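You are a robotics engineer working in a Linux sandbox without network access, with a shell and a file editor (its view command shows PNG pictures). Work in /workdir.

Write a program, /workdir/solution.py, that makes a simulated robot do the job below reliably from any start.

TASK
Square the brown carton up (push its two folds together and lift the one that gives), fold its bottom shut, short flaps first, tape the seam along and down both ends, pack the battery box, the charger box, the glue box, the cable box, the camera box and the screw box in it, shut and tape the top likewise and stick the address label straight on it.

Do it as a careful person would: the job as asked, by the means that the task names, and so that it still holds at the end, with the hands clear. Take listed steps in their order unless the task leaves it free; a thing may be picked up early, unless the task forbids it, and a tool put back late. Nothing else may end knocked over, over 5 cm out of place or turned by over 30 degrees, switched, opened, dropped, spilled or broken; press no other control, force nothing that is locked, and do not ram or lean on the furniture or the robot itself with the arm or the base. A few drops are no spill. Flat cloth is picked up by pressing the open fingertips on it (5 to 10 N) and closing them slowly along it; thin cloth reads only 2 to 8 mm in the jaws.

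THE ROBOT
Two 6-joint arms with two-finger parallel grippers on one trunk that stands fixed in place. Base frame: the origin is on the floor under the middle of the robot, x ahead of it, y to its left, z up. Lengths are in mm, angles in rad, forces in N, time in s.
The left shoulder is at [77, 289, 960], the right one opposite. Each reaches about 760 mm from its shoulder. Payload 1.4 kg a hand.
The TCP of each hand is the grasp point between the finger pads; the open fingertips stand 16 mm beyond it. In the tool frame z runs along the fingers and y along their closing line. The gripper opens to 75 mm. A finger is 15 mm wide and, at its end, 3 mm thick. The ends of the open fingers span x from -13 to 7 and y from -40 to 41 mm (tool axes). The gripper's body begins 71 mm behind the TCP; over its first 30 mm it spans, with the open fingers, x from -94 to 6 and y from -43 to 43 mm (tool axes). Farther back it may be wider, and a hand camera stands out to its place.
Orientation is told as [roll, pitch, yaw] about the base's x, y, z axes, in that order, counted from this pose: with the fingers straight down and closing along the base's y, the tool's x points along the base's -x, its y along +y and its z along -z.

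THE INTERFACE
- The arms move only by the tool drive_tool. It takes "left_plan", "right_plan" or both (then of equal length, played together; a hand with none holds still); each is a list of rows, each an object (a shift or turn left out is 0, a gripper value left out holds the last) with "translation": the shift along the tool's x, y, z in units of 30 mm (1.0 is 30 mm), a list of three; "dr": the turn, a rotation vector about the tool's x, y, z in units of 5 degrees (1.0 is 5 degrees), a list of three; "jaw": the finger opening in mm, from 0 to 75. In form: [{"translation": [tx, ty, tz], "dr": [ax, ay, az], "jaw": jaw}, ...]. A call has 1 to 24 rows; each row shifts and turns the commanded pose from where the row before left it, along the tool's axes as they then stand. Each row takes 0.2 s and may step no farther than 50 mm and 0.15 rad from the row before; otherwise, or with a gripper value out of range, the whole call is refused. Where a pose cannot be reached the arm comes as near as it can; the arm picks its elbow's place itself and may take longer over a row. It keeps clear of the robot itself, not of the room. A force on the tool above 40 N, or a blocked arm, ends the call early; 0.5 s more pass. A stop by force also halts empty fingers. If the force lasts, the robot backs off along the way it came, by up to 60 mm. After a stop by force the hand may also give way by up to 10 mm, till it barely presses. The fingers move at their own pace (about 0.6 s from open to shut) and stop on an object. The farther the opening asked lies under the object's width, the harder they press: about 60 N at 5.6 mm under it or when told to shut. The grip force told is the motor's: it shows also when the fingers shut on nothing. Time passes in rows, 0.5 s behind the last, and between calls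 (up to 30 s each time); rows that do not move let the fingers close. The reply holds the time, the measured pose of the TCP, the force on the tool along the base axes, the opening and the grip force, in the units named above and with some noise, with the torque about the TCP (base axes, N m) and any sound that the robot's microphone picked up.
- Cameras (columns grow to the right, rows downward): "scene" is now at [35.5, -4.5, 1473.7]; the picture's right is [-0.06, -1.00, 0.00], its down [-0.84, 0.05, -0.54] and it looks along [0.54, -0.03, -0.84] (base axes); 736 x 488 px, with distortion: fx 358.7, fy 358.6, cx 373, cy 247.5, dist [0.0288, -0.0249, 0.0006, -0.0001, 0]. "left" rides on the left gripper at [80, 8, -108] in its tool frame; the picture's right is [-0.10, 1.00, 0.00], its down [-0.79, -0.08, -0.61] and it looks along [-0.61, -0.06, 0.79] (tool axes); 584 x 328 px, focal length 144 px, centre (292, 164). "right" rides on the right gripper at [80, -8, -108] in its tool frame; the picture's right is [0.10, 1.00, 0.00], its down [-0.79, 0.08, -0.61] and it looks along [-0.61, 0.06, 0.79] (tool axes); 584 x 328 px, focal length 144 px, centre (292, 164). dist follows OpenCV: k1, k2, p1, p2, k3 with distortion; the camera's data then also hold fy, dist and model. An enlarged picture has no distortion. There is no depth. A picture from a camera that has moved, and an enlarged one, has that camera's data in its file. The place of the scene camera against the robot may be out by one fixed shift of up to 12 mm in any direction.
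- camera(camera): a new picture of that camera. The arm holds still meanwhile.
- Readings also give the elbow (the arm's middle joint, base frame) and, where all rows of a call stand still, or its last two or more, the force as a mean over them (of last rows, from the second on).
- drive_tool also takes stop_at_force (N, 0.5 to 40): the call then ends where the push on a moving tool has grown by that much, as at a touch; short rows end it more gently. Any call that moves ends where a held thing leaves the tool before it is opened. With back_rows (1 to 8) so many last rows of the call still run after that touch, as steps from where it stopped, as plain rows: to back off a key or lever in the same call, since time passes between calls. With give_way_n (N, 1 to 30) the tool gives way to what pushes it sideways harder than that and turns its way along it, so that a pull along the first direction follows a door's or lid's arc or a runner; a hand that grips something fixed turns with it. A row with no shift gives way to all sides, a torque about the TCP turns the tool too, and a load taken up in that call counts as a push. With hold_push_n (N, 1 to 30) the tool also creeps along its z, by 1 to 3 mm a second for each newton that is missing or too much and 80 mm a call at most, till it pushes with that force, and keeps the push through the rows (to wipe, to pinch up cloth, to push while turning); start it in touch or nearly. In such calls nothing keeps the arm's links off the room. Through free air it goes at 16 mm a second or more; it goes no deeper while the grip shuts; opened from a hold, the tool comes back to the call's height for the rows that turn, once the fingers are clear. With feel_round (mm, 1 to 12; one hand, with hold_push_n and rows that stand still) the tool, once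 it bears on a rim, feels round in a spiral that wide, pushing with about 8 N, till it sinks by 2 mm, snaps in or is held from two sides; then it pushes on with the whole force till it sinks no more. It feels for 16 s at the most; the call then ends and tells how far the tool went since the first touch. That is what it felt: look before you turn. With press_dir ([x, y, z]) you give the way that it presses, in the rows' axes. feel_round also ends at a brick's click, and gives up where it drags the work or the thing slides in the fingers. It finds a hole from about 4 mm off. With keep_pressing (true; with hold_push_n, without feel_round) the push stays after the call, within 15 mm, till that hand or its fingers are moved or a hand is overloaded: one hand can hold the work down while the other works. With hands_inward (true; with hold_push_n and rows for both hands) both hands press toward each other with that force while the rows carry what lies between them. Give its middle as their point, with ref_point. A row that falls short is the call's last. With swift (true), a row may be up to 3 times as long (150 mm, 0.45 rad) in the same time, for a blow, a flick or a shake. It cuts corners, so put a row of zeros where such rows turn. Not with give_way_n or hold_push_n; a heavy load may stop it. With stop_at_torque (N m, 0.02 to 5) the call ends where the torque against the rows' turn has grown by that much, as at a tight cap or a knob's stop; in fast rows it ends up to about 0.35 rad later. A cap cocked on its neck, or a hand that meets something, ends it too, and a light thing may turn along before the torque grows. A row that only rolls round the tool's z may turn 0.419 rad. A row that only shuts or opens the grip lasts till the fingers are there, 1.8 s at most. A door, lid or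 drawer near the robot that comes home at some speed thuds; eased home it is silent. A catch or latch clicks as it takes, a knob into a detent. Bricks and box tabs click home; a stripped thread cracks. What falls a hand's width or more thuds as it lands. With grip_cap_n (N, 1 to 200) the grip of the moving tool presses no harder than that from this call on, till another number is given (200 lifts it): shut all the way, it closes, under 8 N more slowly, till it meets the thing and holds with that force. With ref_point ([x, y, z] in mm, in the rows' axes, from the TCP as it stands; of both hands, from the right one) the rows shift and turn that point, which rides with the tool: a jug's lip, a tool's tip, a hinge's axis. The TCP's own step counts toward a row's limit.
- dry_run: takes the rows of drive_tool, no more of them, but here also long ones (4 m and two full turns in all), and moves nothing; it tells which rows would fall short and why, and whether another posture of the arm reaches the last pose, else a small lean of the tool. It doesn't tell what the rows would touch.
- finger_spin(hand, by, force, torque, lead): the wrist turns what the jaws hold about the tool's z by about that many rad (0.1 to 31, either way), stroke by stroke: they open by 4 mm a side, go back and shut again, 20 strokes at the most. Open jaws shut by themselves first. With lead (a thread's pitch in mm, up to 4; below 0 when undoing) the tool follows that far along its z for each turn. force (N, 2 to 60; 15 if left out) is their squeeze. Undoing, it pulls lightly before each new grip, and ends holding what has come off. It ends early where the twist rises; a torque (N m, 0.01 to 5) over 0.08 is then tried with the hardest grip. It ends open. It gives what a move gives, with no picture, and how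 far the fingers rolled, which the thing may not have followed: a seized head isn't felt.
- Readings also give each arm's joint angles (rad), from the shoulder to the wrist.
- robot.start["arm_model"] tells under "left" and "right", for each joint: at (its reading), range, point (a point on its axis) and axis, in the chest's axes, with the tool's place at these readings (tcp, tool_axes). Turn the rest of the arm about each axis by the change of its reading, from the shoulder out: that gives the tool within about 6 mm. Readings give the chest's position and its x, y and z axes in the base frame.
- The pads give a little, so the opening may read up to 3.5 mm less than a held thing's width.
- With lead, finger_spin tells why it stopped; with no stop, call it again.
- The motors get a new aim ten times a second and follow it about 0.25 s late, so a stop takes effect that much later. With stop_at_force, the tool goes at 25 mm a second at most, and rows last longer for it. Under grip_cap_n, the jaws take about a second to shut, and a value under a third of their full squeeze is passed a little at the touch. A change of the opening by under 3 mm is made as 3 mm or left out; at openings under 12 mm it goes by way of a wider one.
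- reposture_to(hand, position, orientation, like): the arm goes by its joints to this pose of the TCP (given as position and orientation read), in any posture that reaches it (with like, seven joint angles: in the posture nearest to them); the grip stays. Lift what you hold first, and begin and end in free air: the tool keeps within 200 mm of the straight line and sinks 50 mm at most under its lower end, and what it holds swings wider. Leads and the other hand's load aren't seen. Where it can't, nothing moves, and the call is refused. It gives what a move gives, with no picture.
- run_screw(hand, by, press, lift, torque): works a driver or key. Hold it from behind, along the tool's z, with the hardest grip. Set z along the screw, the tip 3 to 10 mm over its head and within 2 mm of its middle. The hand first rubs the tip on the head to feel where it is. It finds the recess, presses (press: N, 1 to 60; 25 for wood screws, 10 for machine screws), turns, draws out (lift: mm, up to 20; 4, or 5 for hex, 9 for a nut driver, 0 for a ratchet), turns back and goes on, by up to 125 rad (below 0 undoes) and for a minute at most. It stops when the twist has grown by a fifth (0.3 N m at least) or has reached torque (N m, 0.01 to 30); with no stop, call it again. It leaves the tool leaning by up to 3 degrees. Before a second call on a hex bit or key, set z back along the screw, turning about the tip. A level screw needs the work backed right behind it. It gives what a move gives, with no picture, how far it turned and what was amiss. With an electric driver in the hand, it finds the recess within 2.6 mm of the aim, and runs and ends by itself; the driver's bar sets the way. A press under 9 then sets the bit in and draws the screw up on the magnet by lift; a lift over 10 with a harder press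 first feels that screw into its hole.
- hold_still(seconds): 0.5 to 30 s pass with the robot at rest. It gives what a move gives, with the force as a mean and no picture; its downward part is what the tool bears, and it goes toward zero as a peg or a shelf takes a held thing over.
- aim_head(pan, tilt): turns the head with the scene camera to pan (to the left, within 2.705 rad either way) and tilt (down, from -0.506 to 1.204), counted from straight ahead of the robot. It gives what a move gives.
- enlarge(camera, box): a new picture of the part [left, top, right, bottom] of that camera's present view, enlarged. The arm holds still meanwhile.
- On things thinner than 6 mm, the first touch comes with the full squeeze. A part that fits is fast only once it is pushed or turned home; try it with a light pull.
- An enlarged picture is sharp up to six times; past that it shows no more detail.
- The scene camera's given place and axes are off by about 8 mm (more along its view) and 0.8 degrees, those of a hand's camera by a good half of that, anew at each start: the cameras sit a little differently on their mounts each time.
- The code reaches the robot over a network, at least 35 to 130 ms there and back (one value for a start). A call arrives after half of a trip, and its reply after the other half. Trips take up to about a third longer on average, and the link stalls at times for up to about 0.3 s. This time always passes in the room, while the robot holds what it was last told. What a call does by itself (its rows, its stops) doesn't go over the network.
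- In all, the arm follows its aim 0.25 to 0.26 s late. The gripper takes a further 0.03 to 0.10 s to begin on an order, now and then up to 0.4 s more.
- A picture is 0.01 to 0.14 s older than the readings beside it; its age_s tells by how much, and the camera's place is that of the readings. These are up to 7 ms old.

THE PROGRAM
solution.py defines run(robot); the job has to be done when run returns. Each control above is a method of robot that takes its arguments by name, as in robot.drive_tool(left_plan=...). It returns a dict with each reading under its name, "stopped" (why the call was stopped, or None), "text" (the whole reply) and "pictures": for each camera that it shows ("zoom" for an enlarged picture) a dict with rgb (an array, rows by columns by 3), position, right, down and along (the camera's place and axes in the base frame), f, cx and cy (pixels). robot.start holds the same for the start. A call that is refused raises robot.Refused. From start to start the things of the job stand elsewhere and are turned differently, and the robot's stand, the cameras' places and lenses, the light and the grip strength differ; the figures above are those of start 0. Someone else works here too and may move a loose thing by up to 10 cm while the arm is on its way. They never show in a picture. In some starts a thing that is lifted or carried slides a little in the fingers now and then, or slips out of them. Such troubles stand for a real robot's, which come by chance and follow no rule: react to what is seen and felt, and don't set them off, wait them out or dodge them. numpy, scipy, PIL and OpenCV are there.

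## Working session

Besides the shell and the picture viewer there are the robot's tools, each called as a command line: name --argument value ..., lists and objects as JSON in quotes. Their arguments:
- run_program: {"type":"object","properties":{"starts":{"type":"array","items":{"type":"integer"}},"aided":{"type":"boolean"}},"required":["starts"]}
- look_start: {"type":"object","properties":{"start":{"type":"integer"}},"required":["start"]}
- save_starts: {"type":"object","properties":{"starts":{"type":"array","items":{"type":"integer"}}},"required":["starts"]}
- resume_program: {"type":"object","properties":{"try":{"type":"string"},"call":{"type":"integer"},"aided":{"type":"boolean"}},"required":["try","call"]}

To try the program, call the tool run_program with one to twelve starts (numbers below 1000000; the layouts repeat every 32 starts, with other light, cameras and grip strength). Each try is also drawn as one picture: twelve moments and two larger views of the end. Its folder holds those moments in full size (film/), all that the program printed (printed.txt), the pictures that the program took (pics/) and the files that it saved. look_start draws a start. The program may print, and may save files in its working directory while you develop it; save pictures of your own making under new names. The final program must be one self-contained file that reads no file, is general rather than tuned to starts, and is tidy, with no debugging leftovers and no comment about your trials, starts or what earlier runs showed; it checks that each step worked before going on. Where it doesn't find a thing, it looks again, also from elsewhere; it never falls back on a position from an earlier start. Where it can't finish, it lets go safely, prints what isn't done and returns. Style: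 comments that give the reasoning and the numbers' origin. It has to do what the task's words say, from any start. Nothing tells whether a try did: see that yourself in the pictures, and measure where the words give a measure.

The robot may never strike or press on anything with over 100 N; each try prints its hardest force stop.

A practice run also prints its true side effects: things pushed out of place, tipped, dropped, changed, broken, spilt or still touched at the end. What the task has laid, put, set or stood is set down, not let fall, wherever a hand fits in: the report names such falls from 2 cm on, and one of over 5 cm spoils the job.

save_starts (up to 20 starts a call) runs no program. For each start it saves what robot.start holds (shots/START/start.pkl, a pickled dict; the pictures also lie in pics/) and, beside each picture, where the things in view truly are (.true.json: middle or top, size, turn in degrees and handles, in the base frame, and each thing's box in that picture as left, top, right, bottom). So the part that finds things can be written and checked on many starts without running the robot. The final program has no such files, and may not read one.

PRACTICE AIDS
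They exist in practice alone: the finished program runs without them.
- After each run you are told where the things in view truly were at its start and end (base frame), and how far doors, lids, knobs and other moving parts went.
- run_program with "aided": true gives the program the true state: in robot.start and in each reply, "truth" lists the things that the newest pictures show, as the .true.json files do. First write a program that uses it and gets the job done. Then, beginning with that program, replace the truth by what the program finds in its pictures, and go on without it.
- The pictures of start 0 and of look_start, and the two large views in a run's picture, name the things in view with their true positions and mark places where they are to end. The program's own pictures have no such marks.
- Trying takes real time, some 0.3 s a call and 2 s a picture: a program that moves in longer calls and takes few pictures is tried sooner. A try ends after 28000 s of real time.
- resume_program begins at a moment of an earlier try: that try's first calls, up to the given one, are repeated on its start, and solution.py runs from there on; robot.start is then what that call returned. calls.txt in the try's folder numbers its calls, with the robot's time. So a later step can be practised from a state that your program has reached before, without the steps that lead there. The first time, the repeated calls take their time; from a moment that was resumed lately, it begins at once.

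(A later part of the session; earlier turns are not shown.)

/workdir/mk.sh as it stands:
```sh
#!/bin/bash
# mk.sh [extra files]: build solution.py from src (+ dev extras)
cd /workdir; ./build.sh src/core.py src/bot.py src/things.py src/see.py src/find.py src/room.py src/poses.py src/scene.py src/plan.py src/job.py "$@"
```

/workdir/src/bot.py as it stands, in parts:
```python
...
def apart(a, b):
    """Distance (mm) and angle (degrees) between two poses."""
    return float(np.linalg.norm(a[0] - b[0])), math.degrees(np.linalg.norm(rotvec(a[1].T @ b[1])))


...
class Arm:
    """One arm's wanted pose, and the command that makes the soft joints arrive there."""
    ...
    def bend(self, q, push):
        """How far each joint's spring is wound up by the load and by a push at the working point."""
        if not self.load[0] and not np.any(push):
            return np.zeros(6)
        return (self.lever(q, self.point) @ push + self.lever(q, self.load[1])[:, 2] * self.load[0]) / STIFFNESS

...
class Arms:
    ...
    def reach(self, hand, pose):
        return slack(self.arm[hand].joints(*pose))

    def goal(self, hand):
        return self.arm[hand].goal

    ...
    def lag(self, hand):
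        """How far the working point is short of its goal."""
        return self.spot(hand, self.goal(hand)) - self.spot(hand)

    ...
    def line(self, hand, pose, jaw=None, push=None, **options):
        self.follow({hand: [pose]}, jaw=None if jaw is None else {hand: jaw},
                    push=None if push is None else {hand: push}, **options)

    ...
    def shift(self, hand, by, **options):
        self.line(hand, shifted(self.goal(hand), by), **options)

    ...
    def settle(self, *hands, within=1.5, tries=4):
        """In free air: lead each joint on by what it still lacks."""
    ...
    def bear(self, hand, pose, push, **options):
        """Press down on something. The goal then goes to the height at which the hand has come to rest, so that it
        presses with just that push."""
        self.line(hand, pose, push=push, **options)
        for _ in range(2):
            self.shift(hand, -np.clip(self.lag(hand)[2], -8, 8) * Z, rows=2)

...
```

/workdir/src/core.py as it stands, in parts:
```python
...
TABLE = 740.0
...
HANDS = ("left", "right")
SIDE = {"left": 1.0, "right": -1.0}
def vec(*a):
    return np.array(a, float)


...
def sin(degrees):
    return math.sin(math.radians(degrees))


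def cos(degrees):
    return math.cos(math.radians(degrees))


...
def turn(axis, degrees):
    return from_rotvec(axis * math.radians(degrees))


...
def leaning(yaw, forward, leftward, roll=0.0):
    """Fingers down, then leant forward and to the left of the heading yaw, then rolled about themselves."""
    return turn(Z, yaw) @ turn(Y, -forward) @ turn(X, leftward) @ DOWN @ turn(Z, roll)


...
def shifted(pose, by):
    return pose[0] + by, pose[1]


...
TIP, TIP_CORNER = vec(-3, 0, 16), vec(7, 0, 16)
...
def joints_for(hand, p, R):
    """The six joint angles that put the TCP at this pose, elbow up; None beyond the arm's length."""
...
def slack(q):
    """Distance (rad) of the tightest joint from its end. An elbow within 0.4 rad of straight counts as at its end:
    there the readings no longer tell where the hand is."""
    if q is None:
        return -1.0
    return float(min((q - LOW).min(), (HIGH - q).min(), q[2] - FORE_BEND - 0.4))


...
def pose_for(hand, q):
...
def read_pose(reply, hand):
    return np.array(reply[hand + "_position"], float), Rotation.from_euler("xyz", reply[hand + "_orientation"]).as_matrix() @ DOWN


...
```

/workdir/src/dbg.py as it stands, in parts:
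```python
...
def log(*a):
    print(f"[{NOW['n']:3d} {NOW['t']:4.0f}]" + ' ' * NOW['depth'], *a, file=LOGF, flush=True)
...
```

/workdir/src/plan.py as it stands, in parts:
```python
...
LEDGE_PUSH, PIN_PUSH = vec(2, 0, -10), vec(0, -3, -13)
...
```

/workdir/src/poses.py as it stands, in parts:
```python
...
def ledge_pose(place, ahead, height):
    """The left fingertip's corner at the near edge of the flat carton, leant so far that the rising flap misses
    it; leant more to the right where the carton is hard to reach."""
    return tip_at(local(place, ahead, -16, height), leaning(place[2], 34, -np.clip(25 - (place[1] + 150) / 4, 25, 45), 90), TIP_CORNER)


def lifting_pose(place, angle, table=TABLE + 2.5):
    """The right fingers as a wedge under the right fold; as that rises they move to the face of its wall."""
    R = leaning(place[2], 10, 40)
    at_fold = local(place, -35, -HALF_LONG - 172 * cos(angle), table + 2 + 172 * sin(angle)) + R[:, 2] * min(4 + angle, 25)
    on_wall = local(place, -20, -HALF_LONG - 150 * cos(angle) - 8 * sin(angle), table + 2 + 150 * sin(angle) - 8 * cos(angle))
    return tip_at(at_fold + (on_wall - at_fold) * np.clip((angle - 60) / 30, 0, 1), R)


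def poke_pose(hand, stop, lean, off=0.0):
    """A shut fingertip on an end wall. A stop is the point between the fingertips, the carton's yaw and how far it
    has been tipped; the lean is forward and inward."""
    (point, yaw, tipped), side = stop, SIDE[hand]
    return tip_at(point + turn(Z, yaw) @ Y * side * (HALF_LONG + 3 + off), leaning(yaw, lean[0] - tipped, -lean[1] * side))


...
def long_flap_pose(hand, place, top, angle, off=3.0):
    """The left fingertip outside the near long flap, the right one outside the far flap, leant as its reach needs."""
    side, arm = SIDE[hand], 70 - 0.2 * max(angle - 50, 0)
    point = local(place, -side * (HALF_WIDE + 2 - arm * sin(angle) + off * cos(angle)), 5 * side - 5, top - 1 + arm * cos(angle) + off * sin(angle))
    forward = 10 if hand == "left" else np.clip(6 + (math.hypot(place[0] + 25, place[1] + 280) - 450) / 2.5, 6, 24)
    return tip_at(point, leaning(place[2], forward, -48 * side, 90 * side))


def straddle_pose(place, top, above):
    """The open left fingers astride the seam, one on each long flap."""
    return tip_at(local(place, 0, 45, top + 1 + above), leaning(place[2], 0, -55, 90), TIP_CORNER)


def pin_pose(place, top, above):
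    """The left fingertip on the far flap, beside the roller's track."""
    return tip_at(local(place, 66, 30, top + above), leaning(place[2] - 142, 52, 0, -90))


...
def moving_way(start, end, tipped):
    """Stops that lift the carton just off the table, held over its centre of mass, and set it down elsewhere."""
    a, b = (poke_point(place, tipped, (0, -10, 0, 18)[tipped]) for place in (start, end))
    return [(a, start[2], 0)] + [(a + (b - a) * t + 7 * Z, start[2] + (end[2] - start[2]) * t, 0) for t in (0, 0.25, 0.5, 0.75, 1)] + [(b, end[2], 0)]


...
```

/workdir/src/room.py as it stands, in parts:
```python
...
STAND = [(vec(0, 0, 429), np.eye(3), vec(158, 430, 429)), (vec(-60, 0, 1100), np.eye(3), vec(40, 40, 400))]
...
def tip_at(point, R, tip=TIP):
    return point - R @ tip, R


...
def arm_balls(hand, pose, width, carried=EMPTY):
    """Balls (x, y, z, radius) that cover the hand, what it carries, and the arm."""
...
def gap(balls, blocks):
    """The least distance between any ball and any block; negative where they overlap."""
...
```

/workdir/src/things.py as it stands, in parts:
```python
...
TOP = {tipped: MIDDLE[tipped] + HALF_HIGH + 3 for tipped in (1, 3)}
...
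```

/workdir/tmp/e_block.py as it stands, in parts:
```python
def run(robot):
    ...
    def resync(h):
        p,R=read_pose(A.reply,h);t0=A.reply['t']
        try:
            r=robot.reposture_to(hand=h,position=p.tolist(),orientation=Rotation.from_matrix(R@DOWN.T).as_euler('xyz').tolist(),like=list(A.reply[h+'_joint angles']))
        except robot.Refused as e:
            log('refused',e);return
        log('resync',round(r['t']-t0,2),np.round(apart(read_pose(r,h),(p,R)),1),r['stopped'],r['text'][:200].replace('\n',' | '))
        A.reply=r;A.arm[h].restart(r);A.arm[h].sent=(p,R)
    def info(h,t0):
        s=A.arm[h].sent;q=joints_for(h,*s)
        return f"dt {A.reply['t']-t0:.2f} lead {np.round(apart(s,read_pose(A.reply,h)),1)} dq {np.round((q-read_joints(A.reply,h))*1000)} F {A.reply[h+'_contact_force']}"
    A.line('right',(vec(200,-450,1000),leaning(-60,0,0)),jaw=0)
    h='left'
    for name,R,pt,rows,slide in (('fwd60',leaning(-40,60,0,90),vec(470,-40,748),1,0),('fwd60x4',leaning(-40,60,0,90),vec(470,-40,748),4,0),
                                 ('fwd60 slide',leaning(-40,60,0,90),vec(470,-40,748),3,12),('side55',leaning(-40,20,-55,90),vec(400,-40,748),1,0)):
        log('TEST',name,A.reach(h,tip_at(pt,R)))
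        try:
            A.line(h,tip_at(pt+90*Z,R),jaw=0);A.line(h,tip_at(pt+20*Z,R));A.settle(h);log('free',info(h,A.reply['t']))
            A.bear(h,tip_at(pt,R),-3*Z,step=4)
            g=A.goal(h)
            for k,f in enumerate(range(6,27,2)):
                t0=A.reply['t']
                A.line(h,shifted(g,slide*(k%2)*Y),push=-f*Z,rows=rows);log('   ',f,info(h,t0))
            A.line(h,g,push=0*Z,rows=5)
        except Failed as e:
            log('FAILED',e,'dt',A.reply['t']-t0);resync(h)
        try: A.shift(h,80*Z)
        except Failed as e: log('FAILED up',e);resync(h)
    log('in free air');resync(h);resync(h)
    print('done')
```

```bash
cd /workdir; cut -c1-260 runs/069_start25/log.txt | grep -v '\] m[0-9]* l.*w0 $'
```

```text
[  1    3] m13 r:[ 202 -452  983] lag[-1 -1  1] P[0 0 0] w0 
[  1    3] TEST fwd60 0.5387439639223373
[  7   12] free dt 0.00 lead [12.4  2.4] dq [  4.  16. -15.  40.   9.   8.] F [-1.4, 1.6, 2.5]
[ 11   17]     6 dt 0.80 lead [71.1 13.6] dq [  0.  26.  35. 175. -12.  22.] F [2.2, -1.3, 4.8]
[ 12   17]     8 dt 0.80 lead [88.9 16.7] dq [  2.  39.  39. 213. -14.  27.] F [3.5, -2.9, 6.6]
[ 13   19] m1 l:[475 -45 776] lag[0 0 0] P[0 0 0] w0 stopped in row 1 (left hand): the arm was blocked; the commanded pose is now the measured one
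[ 13   19] FAILED a move was cut short (stopped in row 1 (left hand): the arm was blocked; the commanded pose is now the measured one) dt 1.3000000000000007
[ 14   20] resync 0.8 [2.4 0.6] None t: 19.5 | left_position: [466.4, -31.9, 781.5] | left_orientation: [1.089, 0.005, -2.262] | left_contact_force: [0.6, -0.1, -0.4] | left_moment: [0.0, 0.0, -0.01] | left_width: 0.0 | left_grip_force: 45.4 | left_jo
[ 15   21] TEST fwd60x4 0.5387439639223373
[ 21   26] free dt 0.00 lead [6.4 1.7] dq [-3. -9. 10. 27. -7. -4.] F [0.4, -1.7, -1.7]
[ 25   31]     6 dt 1.40 lead [68.9 12.7] dq [ -3.  30.  36. 158. -19.  18.] F [2.3, -2.6, 4.9]
[ 26   32]     8 dt 1.40 lead [86.8 15.8] dq [ -3.  43.  42. 190. -18.  25.] F [2.6, -2.4, 5.5]
[ 27   34] m4 l:[475 -46 779] lag[0 0 0] P[0 0 0] w0 stopped in row 4 (left hand): the arm was blocked; the commanded pose is now the measured one
[ 27   34] FAILED a move was cut short (stopped in row 4 (left hand): the arm was blocked; the commanded pose is now the measured one) dt 1.8999999999999986
[ 28   35] resync 0.8 [1.8 0.4] None t: 34.8 | left_position: [466.0, -33.1, 785.0] | left_orientation: [1.091, 0.012, -2.281] | left_contact_force: [1.0, 0.4, -1.5] | left_moment: [-0.07, 0.0, -0.03] | left_width: 0.0 | left_grip_force: 45.2 | left_j
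[ 29   36] TEST fwd60 slide 0.5387439639223373
[ 35   41] free dt 0.00 lead [13.4  2.9] dq [  2.   9.  -7.  44. -14.   6.] F [-2.3, 2.1, 2.7]
[ 39   46]     6 dt 1.30 lead [73.6 13.3] dq [  4.  40.  35. 157. -24.  20.] F [1.7, -1.1, 3.9]
[ 40   47]     8 dt 1.20 lead [83.3 14.9] dq [ -8.  48.  39. 173.  -4.  20.] F [2.4, -4.5, 5.0]
[ 41   48]     10 dt 1.10 lead [108.6  19.4] dq [ -2.  85.  21. 231. -30.  38.] F [-4.9, 5.0, 15.3]
[ 42   50] m3 l:[471 -38 777] lag[0 0 0] P[0 0 0] w0 stopped in row 3 (left hand): the arm was blocked (hand on something outside); the commanded pose is now the measured one
[ 42   50] FAILED a move was cut short (stopped in row 3 (left hand): the arm was blocked (hand on something outside); the commanded pose is now the measured one) dt 1.7000000000000028
[ 43   51] resync 0.8 [1.3 0.4] None t: 50.9 | left_position: [462.4, -25.9, 783.3] | left_orientation: [1.088, -0.005, -2.302] | left_contact_force: [0.2, -0.9, -0.5] | left_moment: [0.06, 0.0, -0.02] | left_width: 0.0 | left_grip_force: 45.3 | left_
[ 44   52] TEST side55 0.1499407162712545
[ 46   56] m3 l:[399 -41 776] lag[0 0 0] P[0 0 0] w0 stopped in row 3 (left hand): the force on the tool passed its limit at 40 N (the readings are from after the stop); the commanded pose is now the measured one
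[ 46   56] FAILED a move was cut short (stopped in row 3 (left hand): the force on the tool passed its limit at 40 N (the readings are from after the stop); the commanded pose is now the measured one) dt 7.700000000000003
[ 47   57] resync 0.8 [0.5 0. ] None t: 56.9 | left_position: [407.5, -27.8, 782.7] | left_orientation: [0.565, -0.878, -2.726] | left_contact_force: [0.9, 0.1, 0.8] | left_moment: [0.17, -0.12, 0.1] | left_width: 0.0 | left_grip_force: 45.0 | left_jo
[ 48   58] in free air
[ 49   59] resync 0.8 [0.8 0.3] None t: 58.9 | left_position: [408.3, -28.5, 860.9] | left_orientation: [0.566, -0.878, -2.726] | left_contact_force: [0.2, -0.5, -0.4] | left_moment: [-0.03, -0.03, -0.04] | left_width: 0.0 | left_grip_force: 45.3 | le
[ 50   60] resync 0.8 [0.1 0.1] None t: 59.7 | left_position: [408.3, -28.4, 860.9] | left_orientation: [0.564, -0.878, -2.726] | left_contact_force: [-1.0, 0.4, 0.1] | left_moment: [0.02, 0.02, -0.02] | left_width: 0.0 | left_grip_force: 45.6 | left_
```

```bash
cd /workdir; python3 - <<'E'
s=open('tmp/e_block.py').read()
a=s.index("    for name,R,pt");b=s.index("    log('in free air')")
s=s[:a]+'''    for name,R,pt,rows,slide,fs,d in (('fwd60',leaning(-40,60,0,90),vec(470,-40,748),1,0,np.arange(7,14,.4),-Z),
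                                 ('fwd35',leaning(-40,35,0,90),vec(450,-40,748),1,0,np.arange(9,24,.6),-Z),
                                 ('side55',leaning(-45,10,-50,90),vec(400,-20,748),1,0,np.arange(8,30,1),-Z),
                                 ('down',leaning(-45,8,0,0),vec(400,-20,748),1,0,np.arange(16,38,2),-Z),
                                 ('fwd60 slide',leaning(-40,60,0,90),vec(470,-40,748),3,25,np.arange(7,16,.6),-Z)):
        log('TEST',name,A.reach(h,tip_at(pt,R)))
        t0=0
        try:
            A.line(h,tip_at(pt+90*Z,R),jaw=0);A.line(h,tip_at(pt+45*Z,R));A.settle(h);log('free',info(h,A.reply['t']))
            A.bear(h,tip_at(pt,R),-3*Z,step=4);A.bear(h,A.goal(h),-3*Z,step=4)
            g=A.goal(h)
            for k,f in enumerate(fs):
                t0=A.reply['t']
                A.line(h,shifted(g,slide*(k%2)*Y),push=f*d,rows=rows if k else 5);log('   ',round(f,1),info(h,t0))
            A.line(h,g,push=0*Z,rows=5)
        except Failed as e:
            log('FAILED',e,'dt',A.reply['t']-t0);resync(h)
        try: A.shift(h,80*Z)
        except Failed as e: log('FAILED up',e);resync(h)
'''+s[b:]
open('tmp/e_block.py','w').write(s)
E
./mk.sh src/dbg.py tmp/e_block.py
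```

```text
(no output)
```

run_program --starts '[25]' --aided true

```text
start 25: the program ran to its end; ended at 146 s after 131 calls; force stops 0; side effects: none; picture: runs/070_start25/film.png
truly, at the start (base frame, mm): battery box middle [387.0, 116.0, 749.0], turned -144.0 degrees; brown carton inside top [445.0, -105.0, 828.0], turned -90.0 degrees; charger box middle [601.0, 267.0, 757.0], turned 140.0 degrees; glue box middle [444.0, 211.0, 753.0], turned -178.0 degrees; cable box middle [515.0, 85.0, 752.0], turned -2.0 degrees; camera box middle [432.0, 336.0, 751.0], turned -15.0 degrees; screw box middle [550.0, 158.0, 750.0], turned -67.0 degrees; address label middle [665.0, 150.0, 815.0], turned -90.0 degrees; brown carton left bottom flap middle [400.0, -70.0, 749.0], turned to 0.0 degrees (shut 90.0, open 0.0); brown carton front bottom flap middle [396.0, -105.0, 742.0], turned to 0.0 degrees (shut 90.0, open 0.0); brown carton left wall middle [490.0, -70.0, 749.0], turned to 2.0 degrees (shut 90.0, open 0.0); brown carton back bottom flap middle [396.0, -275.0, 752.0], turned to 0.0 degrees (shut 90.0, open 0.0); brown carton back wall middle [490.0, -275.0, 752.0], turned to 178.0 degrees (shut 90.0, open 0.0); brown carton left top flap middle [580.0, -70.0, 749.0], turned to 0.0 degrees (shut 90.0, open 0.0); brown carton front top flap middle [584.0, -105.0, 742.0], turned to 0.0 degrees (shut 90.0, open 0.0); brown carton back top flap middle [584.0, -275.0, 752.0], turned to 0.0 degrees (shut 90.0, open 0.0)
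truly, at the end (base frame, mm): battery box middle [387.0, 116.0, 749.0], turned -144.0 degrees; brown carton inside top [465.0, -114.0, 828.0], turned -94.0 degrees; charger box middle [601.0, 267.0, 757.0], turned 140.0 degrees; glue box middle [444.0, 211.0, 753.0], turned -178.0 degrees; cable box middle [512.0, 90.0, 752.0], turned 0.0 degrees; camera box middle [432.0, 336.0, 751.0], turned -15.0 degrees; screw box middle [550.0, 158.0, 750.0], turned -67.0 degrees; address label middle [665.0, 150.0, 815.0], turned -90.0 degrees; brown carton left bottom flap middle [422.0, -76.0, 749.0], turned to 0.1 degrees (shut 90.0, open 0.0); brown carton left wall middle [512.0, -82.0, 749.0], turned to 2.0 degrees (shut 90.0, open 0.0); brown carton front bottom flap middle [416.0, -111.0, 742.0], turned to 0.1 degrees (shut 90.0, open 0.0); brown carton left top flap middle [602.0, -89.0, 749.0], turned to 0.0 degrees (shut 90.0, open 0.0); brown carton front top flap middle [603.0, -124.0, 742.0], turned to 0.1 degrees (shut 90.0, open 0.0); label feeder middle [691.0, 150.0, 777.0], turned -90.0 degrees; brown carton back wall middle [497.0, -287.0, 752.0], turned to 178.0 degrees (shut 90.0, open 0.0); brown carton back bottom flap middle [404.0, -280.0, 752.0], turned to 0.0 degrees (shut 90.0, open 0.0)
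truly, parts that move: brown carton left bottom flap turns from 90 (shut) to 0 (open) degrees: 0 at the start, 0 to 0.4 on the way, 0.1 at the end; brown carton front bottom flap turns from 90 (shut) to 0 (open) degrees: 0 at the start, -0.1 to 0.1 on the way, 0.1 at the end; brown carton left wall turns from 90 (shut) to 0 (open) degrees: 2 at the start, 2 to 2 on the way, 2 at the end; brown carton back bottom flap turns from 90 (shut) to 0 (open) degrees: 0 at the start, 0 to 0 on the way, 0 at the end; brown carton back wall turns from 90 (shut) to 0 (open) degrees: 178 at the start, 178 to 178 on the way, 178 at the end; brown carton left top flap turns from 90 (shut) to 0 (open) degrees: 0 at the start, 0 to 0 on the way, 0 at the end; brown carton front top flap turns from 90 (shut) to 0 (open) degrees: 0 at the start, 0 to 0.1 on the way, 0.1 at the end; brown carton back top flap turns from 90 (shut) to 0 (open) degrees: 0 at the start, 0 to 0 on the way, 0 at the end
[445.0, -105.0, 828.0] -90.0
done
```

```bash
cd /workdir; cut -c1-200 runs/070_start25/log.txt | grep -v '\] m[0-9]* l.*w0 $' | grep -v resync | grep -B4 -A1 'FAILED\|TEST' | grep -v '\] m[0-9]'
```

```text
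[  1    3] TEST fwd60 0.5387439639223373
[  7   12] free dt 0.00 lead [9.5 0.9] dq [  3. -14. -11.  12.   5.   3.] F [-0.5, 1.9, 0.1]
--
[ 20   26]     9.4 dt 0.70 lead [89.4 16.3] dq [  3.  48.  41. 197. -18.  27.] F [2.6, -2.0, 7.1]
[ 21   27]     9.8 dt 0.80 lead [92.7 16.9] dq [  1.  50.  40. 205. -19.  29.] F [2.6, -2.9, 6.1]
[ 22   28]     10.2 dt 0.80 lead [96.2 17.6] dq [  1.  53.  41. 214. -20.  28.] F [3.2, -2.8, 8.1]
[ 23   29] FAILED a move was cut short (stopped in row 1 (left hand): the arm was blocked; the commanded pose is now the measured one) dt 1.3000000000000007
[ 25   31] TEST fwd35 0.5886217859042415
[ 30   36] free dt 0.00 lead [5.6 0.5] dq [  3. -18.   7.   7.  -6.   2.] F [2.4, -2.2, -1.3]
--
[ 43   50]     12.6 dt 0.80 lead [94.4 17. ] dq [ -1.  56.  49. 187. -48.  24.] F [2.9, -2.8, 8.6]
[ 44   50]     13.2 dt 0.70 lead [98.8 17.7] dq [ -2.  60.  55. 190. -50.  28.] F [2.4, -1.5, 8.6]
[ 45   51]     13.8 dt 0.80 lead [103.1  18.4] dq [  1.  63.  56. 198. -52.  27.] F [3.6, -3.2, 10.1]
[ 46   53] FAILED a move was cut short (stopped in row 1 (left hand): the arm was blocked (hand on something outside); the commanded pose is now the measured one) dt 1.3000000000000043
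[ 48   55] TEST side55 0.04800617333745638
[ 52   60] free dt 0.00 lead [7.4 0.9] dq [ 5. 12.  6. -9. -5.  8.] F [2.1, -0.3, 0.4]
--
[ 77   84]     26 dt 0.70 lead [83.3 10.8] dq [ -1. 123.  47. -90. 168.   6.] F [2.2, -0.3, 22.6]
[ 78   85]     27 dt 1.00 lead [87.5 11.4] dq [ -1. 126.  57. -97. 180.   6.] F [1.7, -1.2, 23.4]
[ 79   86]     28 dt 0.80 lead [90.7 12.1] dq [ -2. 130.  56. -99. 191.   5.] F [0.2, 1.1, 26.2]
[ 80   86]     29 dt 0.80 lead [93.9 12.8] dq [  -1.  136.   56. -101.  203.    8.] F [2.6, -1.9, 25.0]
[ 82   89] TEST down 0.5898771631223937
[ 88   97] free dt 0.00 lead [9.3 1.4] dq [  3. -19.  -2.  -2.  -6.  -5.] F [1.3, -1.1, -2.6]
--
[102  112]     30 dt 0.80 lead [98.  11.8] dq [ -0. 151.  82. -27.  -3.  -4.] F [1.4, -0.5, 26.6]
[103  113]     32 dt 1.00 lead [102.3  12.7] dq [ -2. 165.  76. -18.   1.  -4.] F [0.9, -1.2, 26.9]
[104  114]     34 dt 0.70 lead [106.8  13.4] dq [ -2. 169.  81. -19.   1.  -4.] F [1.1, -2.1, 29.9]
[105  115] FAILED a move was cut short (stopped in row 1 (left hand): the arm was blocked (hand on something outside); the commanded pose is now the measured one) dt 1.2999999999999972
[107  117] TEST fwd60 slide 0.5387439639223373
[113  124] free dt 0.00 lead [10.9  1.2] dq [  1. -15.  -9.   5.  -6.   6.] F [-0.4, 1.7, -2.0]
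--
[124  139]     9.4 dt 1.20 lead [92.  16.2] dq [  7.  76.  19. 187. -40.  32.] F [-4.5, 4.5, 13.3]
[125  140]     10.0 dt 1.10 lead [88.6 16.1] dq [-10.  42.  47. 189. -13.  24.] F [2.1, -3.4, 7.5]
[126  141]     10.6 dt 1.20 lead [104.   18.4] dq [ 10.  79.  27. 215. -37.  42.] F [-3.2, 4.7, 13.5]
[127  143] FAILED a move was cut short (stopped in row 3 (left hand): the arm was blocked; the commanded pose is now the measured one) dt 1.6999999999999886
[129  145] in free air
```

```bash
cd /workdir; grep -h PLAN runs/*start25/log.txt runs/*start0/log.txt runs/*start19/log.txt| cut -c1-200 | head; python3 - <<'E'
s=open('tmp/e_block.py').read()
a=s.index("    for name,R,pt");b=s.index("    log('in free air')")
s=s[:a]+'''    for name,R,pt,fs in (('vertical',leaning(-20,0,0,0),vec(290,180,726),np.arange(5,20,.5)),
                                 ('fwd25',leaning(-20,25,0,0),vec(290,180,726),np.arange(5,20,.5)),
                                 ('side',leaning(-60,5,-10,60),vec(290,-20,726),np.arange(5,20,.5)),
                                 ('yaw -80',leaning(-70,20,0,60),vec(290,-80,726),np.arange(5,24,.5))):
        log('TEST',name,A.reach(h,tip_at(pt,R)))
        t0=0
        try:
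            A.line(h,tip_at(pt+130*Z,R),jaw=0);A.line(h,tip_at(pt+45*Z,R));A.settle(h);log('free',info(h,A.reply['t']))
            A.line(h,tip_at(pt,R),step=5)
            for _ in range(8):
                A.shift(h,12*X,step=4,push=1*X)
                if A.lag(h)[0]>8: break
            A.shift(h,-A.lag(h)[0]*X,push=3*X,rows=3)
            g=A.goal(h)
            for k,f in enumerate(fs):
                t0=A.reply['t']
                A.line(h,g,push=f*X,rows=1 if k else 5);log('   ',round(f,1),info(h,t0),np.round(A.arm[h].sent[0]-read_pose(A.reply,h)[0]))
            A.line(h,g,push=0*Z,rows=5)
        except Failed as e:
            log('FAILED',e,'dt',A.reply['t']-t0);resync(h)
        try: A.shift(h,-25*X);A.shift(h,130*Z)
        except Failed as e: log('FAILED up',e);resync(h)
'''+s[b:]
open('tmp/e_block.py','w').write(s)
E
./mk.sh src/dbg.py tmp/e_block.py
```

```text
[ 40   79] PLAN [400. -50.   0.] [430. -65.  42.] [385. -50.   0.] [ 485. -120.    0.] table [ 282. -853.  902.  476.] board [ 777.  -209.5    0. ]
[ 40   80] PLAN [385. -35.   0.] [ 430. -105.   44.] [385. -35.   0.] [ 470. -160.    0.] table [ 291. -907.  911.  425.] board [ 765.  -256.    -4.1]
[ 40   78] PLAN [400. -50.   0.] [430. -65.  42.] [370. -35.   0.] [470. -60.   0.] table [ 234. -808.  854.  527.] board [ 721.5 -184.    -2.9]
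[ 40   78] PLAN [400. -50.   0.] [ 355. -125.   42.] [370. -35.   0.] [470. -60.   0.] table [ 234. -805.  854.  527.] board [ 721.5 -182.5   -2.9]
[ 40   78] PLAN [400. -50.   0.] [430. -95.  44.] [400. -50.   0.] [470. -60.   0.] table [ 234. -805.  854.  527.] board [ 721.5 -181.    -2.9]
```

```bash
cd /workdir; sed -i 's/vec(290,/vec(240,/g' tmp/e_block.py; sed -i "s/vec(240,180,726)/vec(245,200,726)/g" tmp/e_block.py; ./mk.sh src/dbg.py tmp/e_block.py; cat > tmp/b2.py <<'E'
exec(open('tmp/v2.py').read())
for R,pt in ((leaning(-20,0,0,0),vec(245,200,726)),(leaning(-20,25,0,0),vec(245,200,726)),(leaning(-60,5,-10,60),vec(240,-20,726)),(leaning(-70,20,0,60),vec(240,-80,726))):
    for dx in (0,40):
        p=tip_at(pt+dx*X,R);print(reach('left',*p),gap(arm_balls('left',p,0),STAND))
E
python3 tmp/b2.py
```

```text
0.6034155486883561 -15.813565387588113
0.7633685780349202 24.18643461241186
0.14373772311077548 -59.07476514075579
0.28477426779253223 -19.0747651407558
1.0320238070704617 27.075172495289735
0.9415031128614313 52.000000000000114
1.002620028156801 -4.983538121966433
0.9125269795916908 35.01646187803357
```

```bash
cd /workdir; python3 - <<'E'
import re
s=open('tmp/e_block.py').read()
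a=s.index("    for name,R,pt");b=s.index("        log('TEST'")
s=s[:a]+'''    for name,R,pt,fs in (('vertical',leaning(-20,-8,0,0),vec(252,200,726),np.arange(5,20,.5)),
                                 ('side',leaning(-60,5,-10,60),vec(245,-20,726),np.arange(5,20,.5)),
                                 ('yaw -80',leaning(-70,12,0,60),vec(250,-80,726),np.arange(5,24,.5))):
'''+s[b:]
open('tmp/e_block.py','w').write(s)
E
./mk.sh src/dbg.py tmp/e_block.py
```

```text
(no output)
```

run_program --starts '[0]' --aided true

```text
start 0: the program ran to its end; ended at 74 s after 69 calls; force stops 0; side effects: none; picture: runs/071_start0/film.png
truly, at the start (base frame, mm): battery box middle [346.0, 21.0, 749.0], turned -77.0 degrees; brown carton inside top [457.0, -125.0, 828.0], turned -102.0 degrees; charger box middle [384.0, 131.0, 757.0], turned -24.0 degrees; glue box middle [626.0, 223.0, 753.0], turned -175.0 degrees; cable box middle [577.0, 56.0, 752.0], turned -111.0 degrees; camera box middle [453.0, 259.0, 751.0], turned 21.0 degrees; screw box middle [490.0, 66.0, 750.0], turned -156.0 degrees; address label middle [674.0, 63.0, 815.0], turned -78.0 degrees; brown carton left bottom flap middle [420.0, -82.0, 749.0], turned to 0.0 degrees (shut 90.0, open 0.0); brown carton front bottom flap middle [409.0, -115.0, 742.0], turned to 0.0 degrees (shut 90.0, open 0.0); brown carton back bottom flap middle [375.0, -282.0, 752.0], turned to 0.0 degrees (shut 90.0, open 0.0); brown carton left wall middle [508.0, -100.0, 749.0], turned to 2.0 degrees (shut 90.0, open 0.0); brown carton back wall middle [467.0, -300.0, 752.0], turned to 178.0 degrees (shut 90.0, open 0.0); brown carton left top flap middle [596.0, -118.0, 749.0], turned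 to 0.0 degrees (shut 90.0, open 0.0); label feeder middle [700.0, 68.0, 777.0], turned -78.0 degrees
truly, at the end (base frame, mm): battery box middle [346.0, 21.0, 749.0], turned -77.0 degrees; brown carton inside top [457.0, -125.0, 828.0], turned -102.0 degrees; charger box middle [384.0, 131.0, 757.0], turned -24.0 degrees; glue box middle [626.0, 223.0, 753.0], turned -175.0 degrees; cable box middle [577.0, 56.0, 752.0], turned -111.0 degrees; camera box middle [453.0, 259.0, 751.0], turned 21.0 degrees; screw box middle [490.0, 66.0, 750.0], turned -156.0 degrees; address label middle [674.0, 63.0, 815.0], turned -78.0 degrees; brown carton front bottom flap middle [409.0, -115.0, 742.0], turned to 0.0 degrees (shut 90.0, open 0.0); brown carton left bottom flap middle [420.0, -82.0, 749.0], turned to 0.0 degrees (shut 90.0, open 0.0); brown carton back bottom flap middle [375.0, -282.0, 752.0], turned to 0.0 degrees (shut 90.0, open 0.0); brown carton left wall middle [508.0, -100.0, 749.0], turned to 2.0 degrees (shut 90.0, open 0.0); brown carton back wall middle [467.0, -300.0, 752.0], turned to 178.0 degrees (shut 90.0, open 0.0); brown carton left top flap middle [596.0, -118.0, 749.0], turned to 0.0 degrees (shut 90.0, open 0.0); brown carton front top flap middle [593.0, -153.0, 742.0], turned to 0.0 degrees (shut 90.0, open 0.0); brown carton back top flap middle [559.0, -319.0, 752.0], turned to 0.0 degrees (shut 90.0, open 0.0)
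truly, parts that move: brown carton left bottom flap turns from 90 (shut) to 0 (open) degrees: 0 at the start, 0 to 0 on the way, 0 at the end; brown carton front bottom flap turns from 90 (shut) to 0 (open) degrees: 0 at the start, 0 to 0 on the way, 0 at the end; brown carton back bottom flap turns from 90 (shut) to 0 (open) degrees: 0 at the start, 0 to 0 on the way, 0 at the end; brown carton left wall turns from 90 (shut) to 0 (open) degrees: 2 at the start, 2 to 2 on the way, 2 at the end; brown carton back wall turns from 90 (shut) to 0 (open) degrees: 178 at the start, 178 to 178 on the way, 178 at the end; brown carton left top flap turns from 90 (shut) to 0 (open) degrees: 0 at the start, 0 to 0 on the way, 0 at the end; brown carton back top flap turns from 90 (shut) to 0 (open) degrees: 0 at the start, 0 to 0 on the way, 0 at the end; brown carton front top flap turns from 90 (shut) to 0 (open) degrees: 0 at the start, 0 to 0 on the way, 0 at the end
[457.0, -125.0, 828.0] -102.0
done
```

```bash
cd /workdir; cut -c1-220 runs/071_start0/log.txt | grep -v '\] m[0-9]* l.*w0 $' | grep -v resync | grep -B4 -A1 'FAILED\|TEST' | grep -v '\] m[0-9]'
```

```text
[  1    3] TEST vertical 0.78414998030145
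[  7    9] free dt 0.00 lead [3.1 0.9] dq [ -7. -16.   6.  -6.  -1. -12.] F [1.5, -1.2, 0.0]
--
[ 22   25]     9.5 dt 0.80 lead [79.2 17.2] dq [  -6.  -34.  -41. -219.   54.  -10.] F [-7.5, 0.9, -0.1] [ 76. -21.   6.]
[ 23   26]     10.0 dt 0.70 lead [83.4 18.1] dq [  -7.  -35.  -44. -230.   58.  -12.] F [-10.0, 1.3, 0.1] [ 80. -22.   6.]
[ 24   27]     10.5 dt 0.90 lead [87.6 18.8] dq [  -7.  -37.  -46. -241.   61.  -11.] F [-9.7, 1.3, -1.1] [ 84. -23.   7.]
[ 25   28] FAILED a move was cut short (stopped in row 1 (left hand): the arm was blocked (hand on something outside); the commanded pose is now the measured one) dt 1.2999999999999972
[ 28   31] TEST side 1.020180279435728
[ 30   36] free dt 0.00 lead [7.5 1.1] dq [ 2. 20.  1. -3. -8. -7.] F [0.0, -0.1, 0.9]
--
[ 56   61]     14.5 dt 0.80 lead [96.5 20. ] dq [ -51.  -27.  -42. -206.  200.  -54.] F [-14.0, -0.8, 0.6] [ 87. -24.  35.]
[ 57   62]     15.0 dt 0.90 lead [100.   20.8] dq [ -53.  -28.  -43. -213.  208.  -55.] F [-13.6, 0.2, -1.1] [ 90. -24.  37.]
[ 58   63]     15.5 dt 0.70 lead [103.5  21.6] dq [ -53.  -29.  -44. -222.  216.  -58.] F [-16.0, 2.3, -1.8] [ 93. -25.  38.]
[ 59   64] FAILED a move was cut short (stopped in row 1 (left hand): the arm was blocked (hand on something outside); the commanded pose is now the measured one) dt 1.2999999999999972
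[ 62   68] TEST yaw -80 0.9801929183308735
[ 64   70] FAILED a move was cut short ({'left': "row 3 (row 3: the arm would meet the robot's body; short by 13.0 mm and 0.0 rad)"}) dt 69.9
[ 66   72] FAILED up a move was cut short ({'left': "row 1 (row 1: the arm would meet the robot's body; short by 22.0 mm and 0.017 rad)"})
[ 67   72] in free air
```

```bash
cd /workdir
cat > tmp/b1.py <<'E'
exec(open('tmp/v2.py').read())
np.set_printoptions(precision=3, suppress=True, linewidth=200)
def lead(name,hand,pose,push,point=TIP,load=(0,np.zeros(3))):
    a=Arm.__new__(Arm);a.hand=hand;a.load=load;a.point=point;q=joints_for(hand,*pose)
    if q is None: print(name,'no');return
    b=a.bend(q,vec(*push));p0=pose_for(hand,q);p1=pose_for(hand,q+b)
    print(f'{name:28s}{hand:6s} maxj {np.abs(b).max():.3f} lead {apart(p0,p1)[0]:.0f} slack {slack(q):.2f} {slack(q+b):.2f}')
T=vec(435,-105,44);K=turn(Z,44)
for top in TOP.values():
    lead('straddle','left',straddle_pose(T,top,0),K@PIN_PUSH,TIP_CORNER)
    lead('pin','left',pin_pose(T,top,0),PIN_PUSH[2]*Z)
for P in (vec(470,-160,0),vec(470,-60,0),vec(500,-200,8)):
    lead('ledge','left',ledge_pose(P,-129,TABLE),LEDGE_PUSH,TIP_CORNER)
    lead('wedge','right',lifting_pose(P,0),(0,5,-4))
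P=vec(400,-50,0)
for top in TOP.values():
  for h in HANDS:
    for a in (15,30,45,60,90): lead(f'long {a} 8N',h,long_flap_pose(h,P,top,a),8*vec(SIDE[h]*cos(a),0,-sin(a)))
for tp in (1,3):
  for pl in (P,T):
    for h in HANDS:
      for lean in ((40,42),(55,42),(25,42),(40,58),(10,58),(70,42)):
        lead(f'poke {tp} {pl[2]} {lean}',h,poke_pose(h,moving_way(pl,pl,tp)[0],lean),turn(Z,pl[2])@Y*-SIDE[h]*10)
E
python3 tmp/b1.py
```

```text
straddle                    left   maxj 0.178 lead 99 slack 1.14 1.08
pin                         left   maxj 0.184 lead 77 slack 0.30 0.35
straddle                    left   maxj 0.178 lead 98 slack 0.99 0.94
pin                         left   maxj 0.184 lead 78 slack 0.50 0.54
ledge                       left   maxj 0.107 lead 74 slack 0.94 0.98
wedge                       right  maxj 0.026 lead 22 slack 0.29 0.27
ledge                       left   maxj 0.102 lead 61 slack 1.02 0.99
wedge                       right  maxj 0.027 lead 20 slack 0.68 0.67
ledge                       left   maxj 0.133 lead 92 slack 0.65 0.69
wedge no
long 15 8N                  left   maxj 0.126 lead 43 slack 1.03 1.12
long 30 8N                  left   maxj 0.121 lead 38 slack 1.04 1.09
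long 45 8N                  left   maxj 0.110 lead 37 slack 1.04 1.07
long 60 8N                  left   maxj 0.092 lead 41 slack 1.02 1.07
long 90 8N                  left   maxj 0.110 lead 58 slack 1.02 1.06
long 15 8N                  right  maxj 0.174 lead 58 slack 0.86 0.72
long 30 8N                  right  maxj 0.183 lead 64 slack 0.87 0.76
long 45 8N                  right  maxj 0.181 lead 68 slack 0.88 0.83
long 60 8N                  right  maxj 0.167 lead 67 slack 0.89 0.89
long 90 8N                  right  maxj 0.107 lead 55 slack 0.89 0.94
long 15 8N                  left   maxj 0.126 lead 45 slack 0.98 0.99
long 30 8N                  left   maxj 0.121 lead 37 slack 1.03 1.03
long 45 8N                  left   maxj 0.110 lead 34 slack 1.04 1.05
long 60 8N                  left   maxj 0.092 lead 39 slack 1.02 1.04
long 90 8N                  left   maxj 0.110 lead 59 slack 1.02 0.99
long 15 8N                  right  maxj 0.174 lead 65 slack 0.86 0.80
long 30 8N                  right  maxj 0.183 lead 72 slack 0.87 0.83
long 45 8N                  right  maxj 0.181 lead 74 slack 0.88 0.86
long 60 8N                  right  maxj 0.167 lead 73 slack 0.89 0.89
long 90 8N                  right  maxj 0.107 lead 56 slack 0.87 0.83
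poke 1 0.0 (40, 42)         left   maxj 0.121 lead 41 slack 0.68 0.69
poke 1 0.0 (55, 42)         left   maxj 0.125 lead 42 slack 0.47 0.49
poke 1 0.0 (25, 42)         left   maxj 0.118 lead 39 slack 0.91 0.85
poke 1 0.0 (40, 58)         left   maxj 0.084 lead 29 slack 0.68 0.61
poke 1 0.0 (10, 58)         left   maxj 0.080 lead 27 slack 0.59 0.51
poke 1 0.0 (70, 42)         left   maxj 0.130 lead 42 slack 0.31 0.32
poke 1 0.0 (40, 42)         right  maxj 0.135 lead 37 slack 0.65 0.65
poke 1 0.0 (55, 42)         right  maxj 0.135 lead 37 slack 0.42 0.42
poke 1 0.0 (25, 42)         right  maxj 0.135 lead 36 slack 0.81 0.67
poke 1 0.0 (40, 58)         right  maxj 0.101 lead 30 slack 0.47 0.37
poke 1 0.0 (10, 58)         right  maxj 0.101 lead 29 slack 0.51 0.41
poke 1 0.0 (70, 42)         right  maxj 0.135 lead 37 slack 0.23 0.23
poke 1 44.0 (40, 42)        left   maxj 0.179 lead 66 slack 0.75 0.79
poke 1 44.0 (55, 42)        left   maxj 0.154 lead 55 slack 0.63 0.67
poke 1 44.0 (25, 42)        left   maxj 0.193 lead 72 slack 0.71 0.68
poke 1 44.0 (40, 58)        left   maxj 0.133 lead 56 slack 0.47 0.51
poke 1 44.0 (10, 58)        left   maxj 0.141 lead 59 slack 0.48 0.52
poke 1 44.0 (70, 42)        left   maxj 0.118 lead 45 slack 0.42 0.49
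poke 1 44.0 (40, 42)        right  maxj 0.072 lead 34 slack -0.67 -0.59
poke 1 44.0 (55, 42)        right  maxj 0.138 lead 44 slack 0.04 -0.10
poke 1 44.0 (25, 42)        right  maxj 0.090 lead 38 slack -0.83 -0.74
poke 1 44.0 (40, 58)        right  maxj 0.051 lead 28 slack -0.63 -0.60
poke 1 44.0 (10, 58)        right  maxj 0.070 lead 35 slack -0.85 -0.78
poke 1 44.0 (70, 42)        right  maxj 0.121 lead 39 slack 0.10 -0.02
poke 3 0.0 (40, 42)         left   maxj 0.121 lead 41 slack 0.59 0.60
poke 3 0.0 (55, 42)         left   maxj 0.125 lead 42 slack 0.42 0.43
poke 3 0.0 (25, 42)         left   maxj 0.118 lead 40 slack 0.80 0.82
poke 3 0.0 (40, 58)         left   maxj 0.084 lead 29 slack 0.63 0.61
poke 3 0.0 (10, 58)         left   maxj 0.080 lead 27 slack 0.59 0.51
poke 3 0.0 (70, 42)         left   maxj 0.130 lead 42 slack -0.02 -0.07
poke 3 0.0 (40, 42)         right  maxj 0.135 lead 37 slack 0.55 0.55
poke 3 0.0 (55, 42)         right  maxj 0.135 lead 37 slack 0.35 0.35
poke 3 0.0 (25, 42)         right  maxj 0.135 lead 36 slack 0.79 0.67
poke 3 0.0 (40, 58)         right  maxj 0.101 lead 31 slack 0.47 0.37
poke 3 0.0 (10, 58)         right  maxj 0.101 lead 29 slack 0.51 0.41
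poke 3 0.0 (70, 42)         right  maxj 0.135 lead 37 slack -0.02 -0.02
poke 3 44.0 (40, 42)        left   maxj 0.179 lead 73 slack 0.66 0.71
poke 3 44.0 (55, 42)        left   maxj 0.154 lead 62 slack 0.63 0.67
poke 3 44.0 (25, 42)        left   maxj 0.193 lead 80 slack 0.65 0.68
poke 3 44.0 (40, 58)        left   maxj 0.133 lead 60 slack 0.43 0.31
poke 3 44.0 (10, 58)        left   maxj 0.141 lead 64 slack 0.43 0.41
poke 3 44.0 (70, 42)        left   maxj 0.118 lead 50 slack 0.42 0.49
poke 3 44.0 (40, 42)        right  maxj 0.146 lead 50 slack -0.03 -0.12
poke 3 44.0 (55, 42)        right  maxj 0.138 lead 47 slack 0.26 0.13
poke 3 44.0 (25, 42)        right  maxj 0.090 lead 38 slack -0.83 -0.74
poke 3 44.0 (40, 58)        right  maxj 0.051 lead 29 slack -0.63 -0.60
poke 3 44.0 (10, 58) no
poke 3 44.0 (70, 42)        right  maxj 0.121 lead 41 slack 0.24 0.17
```

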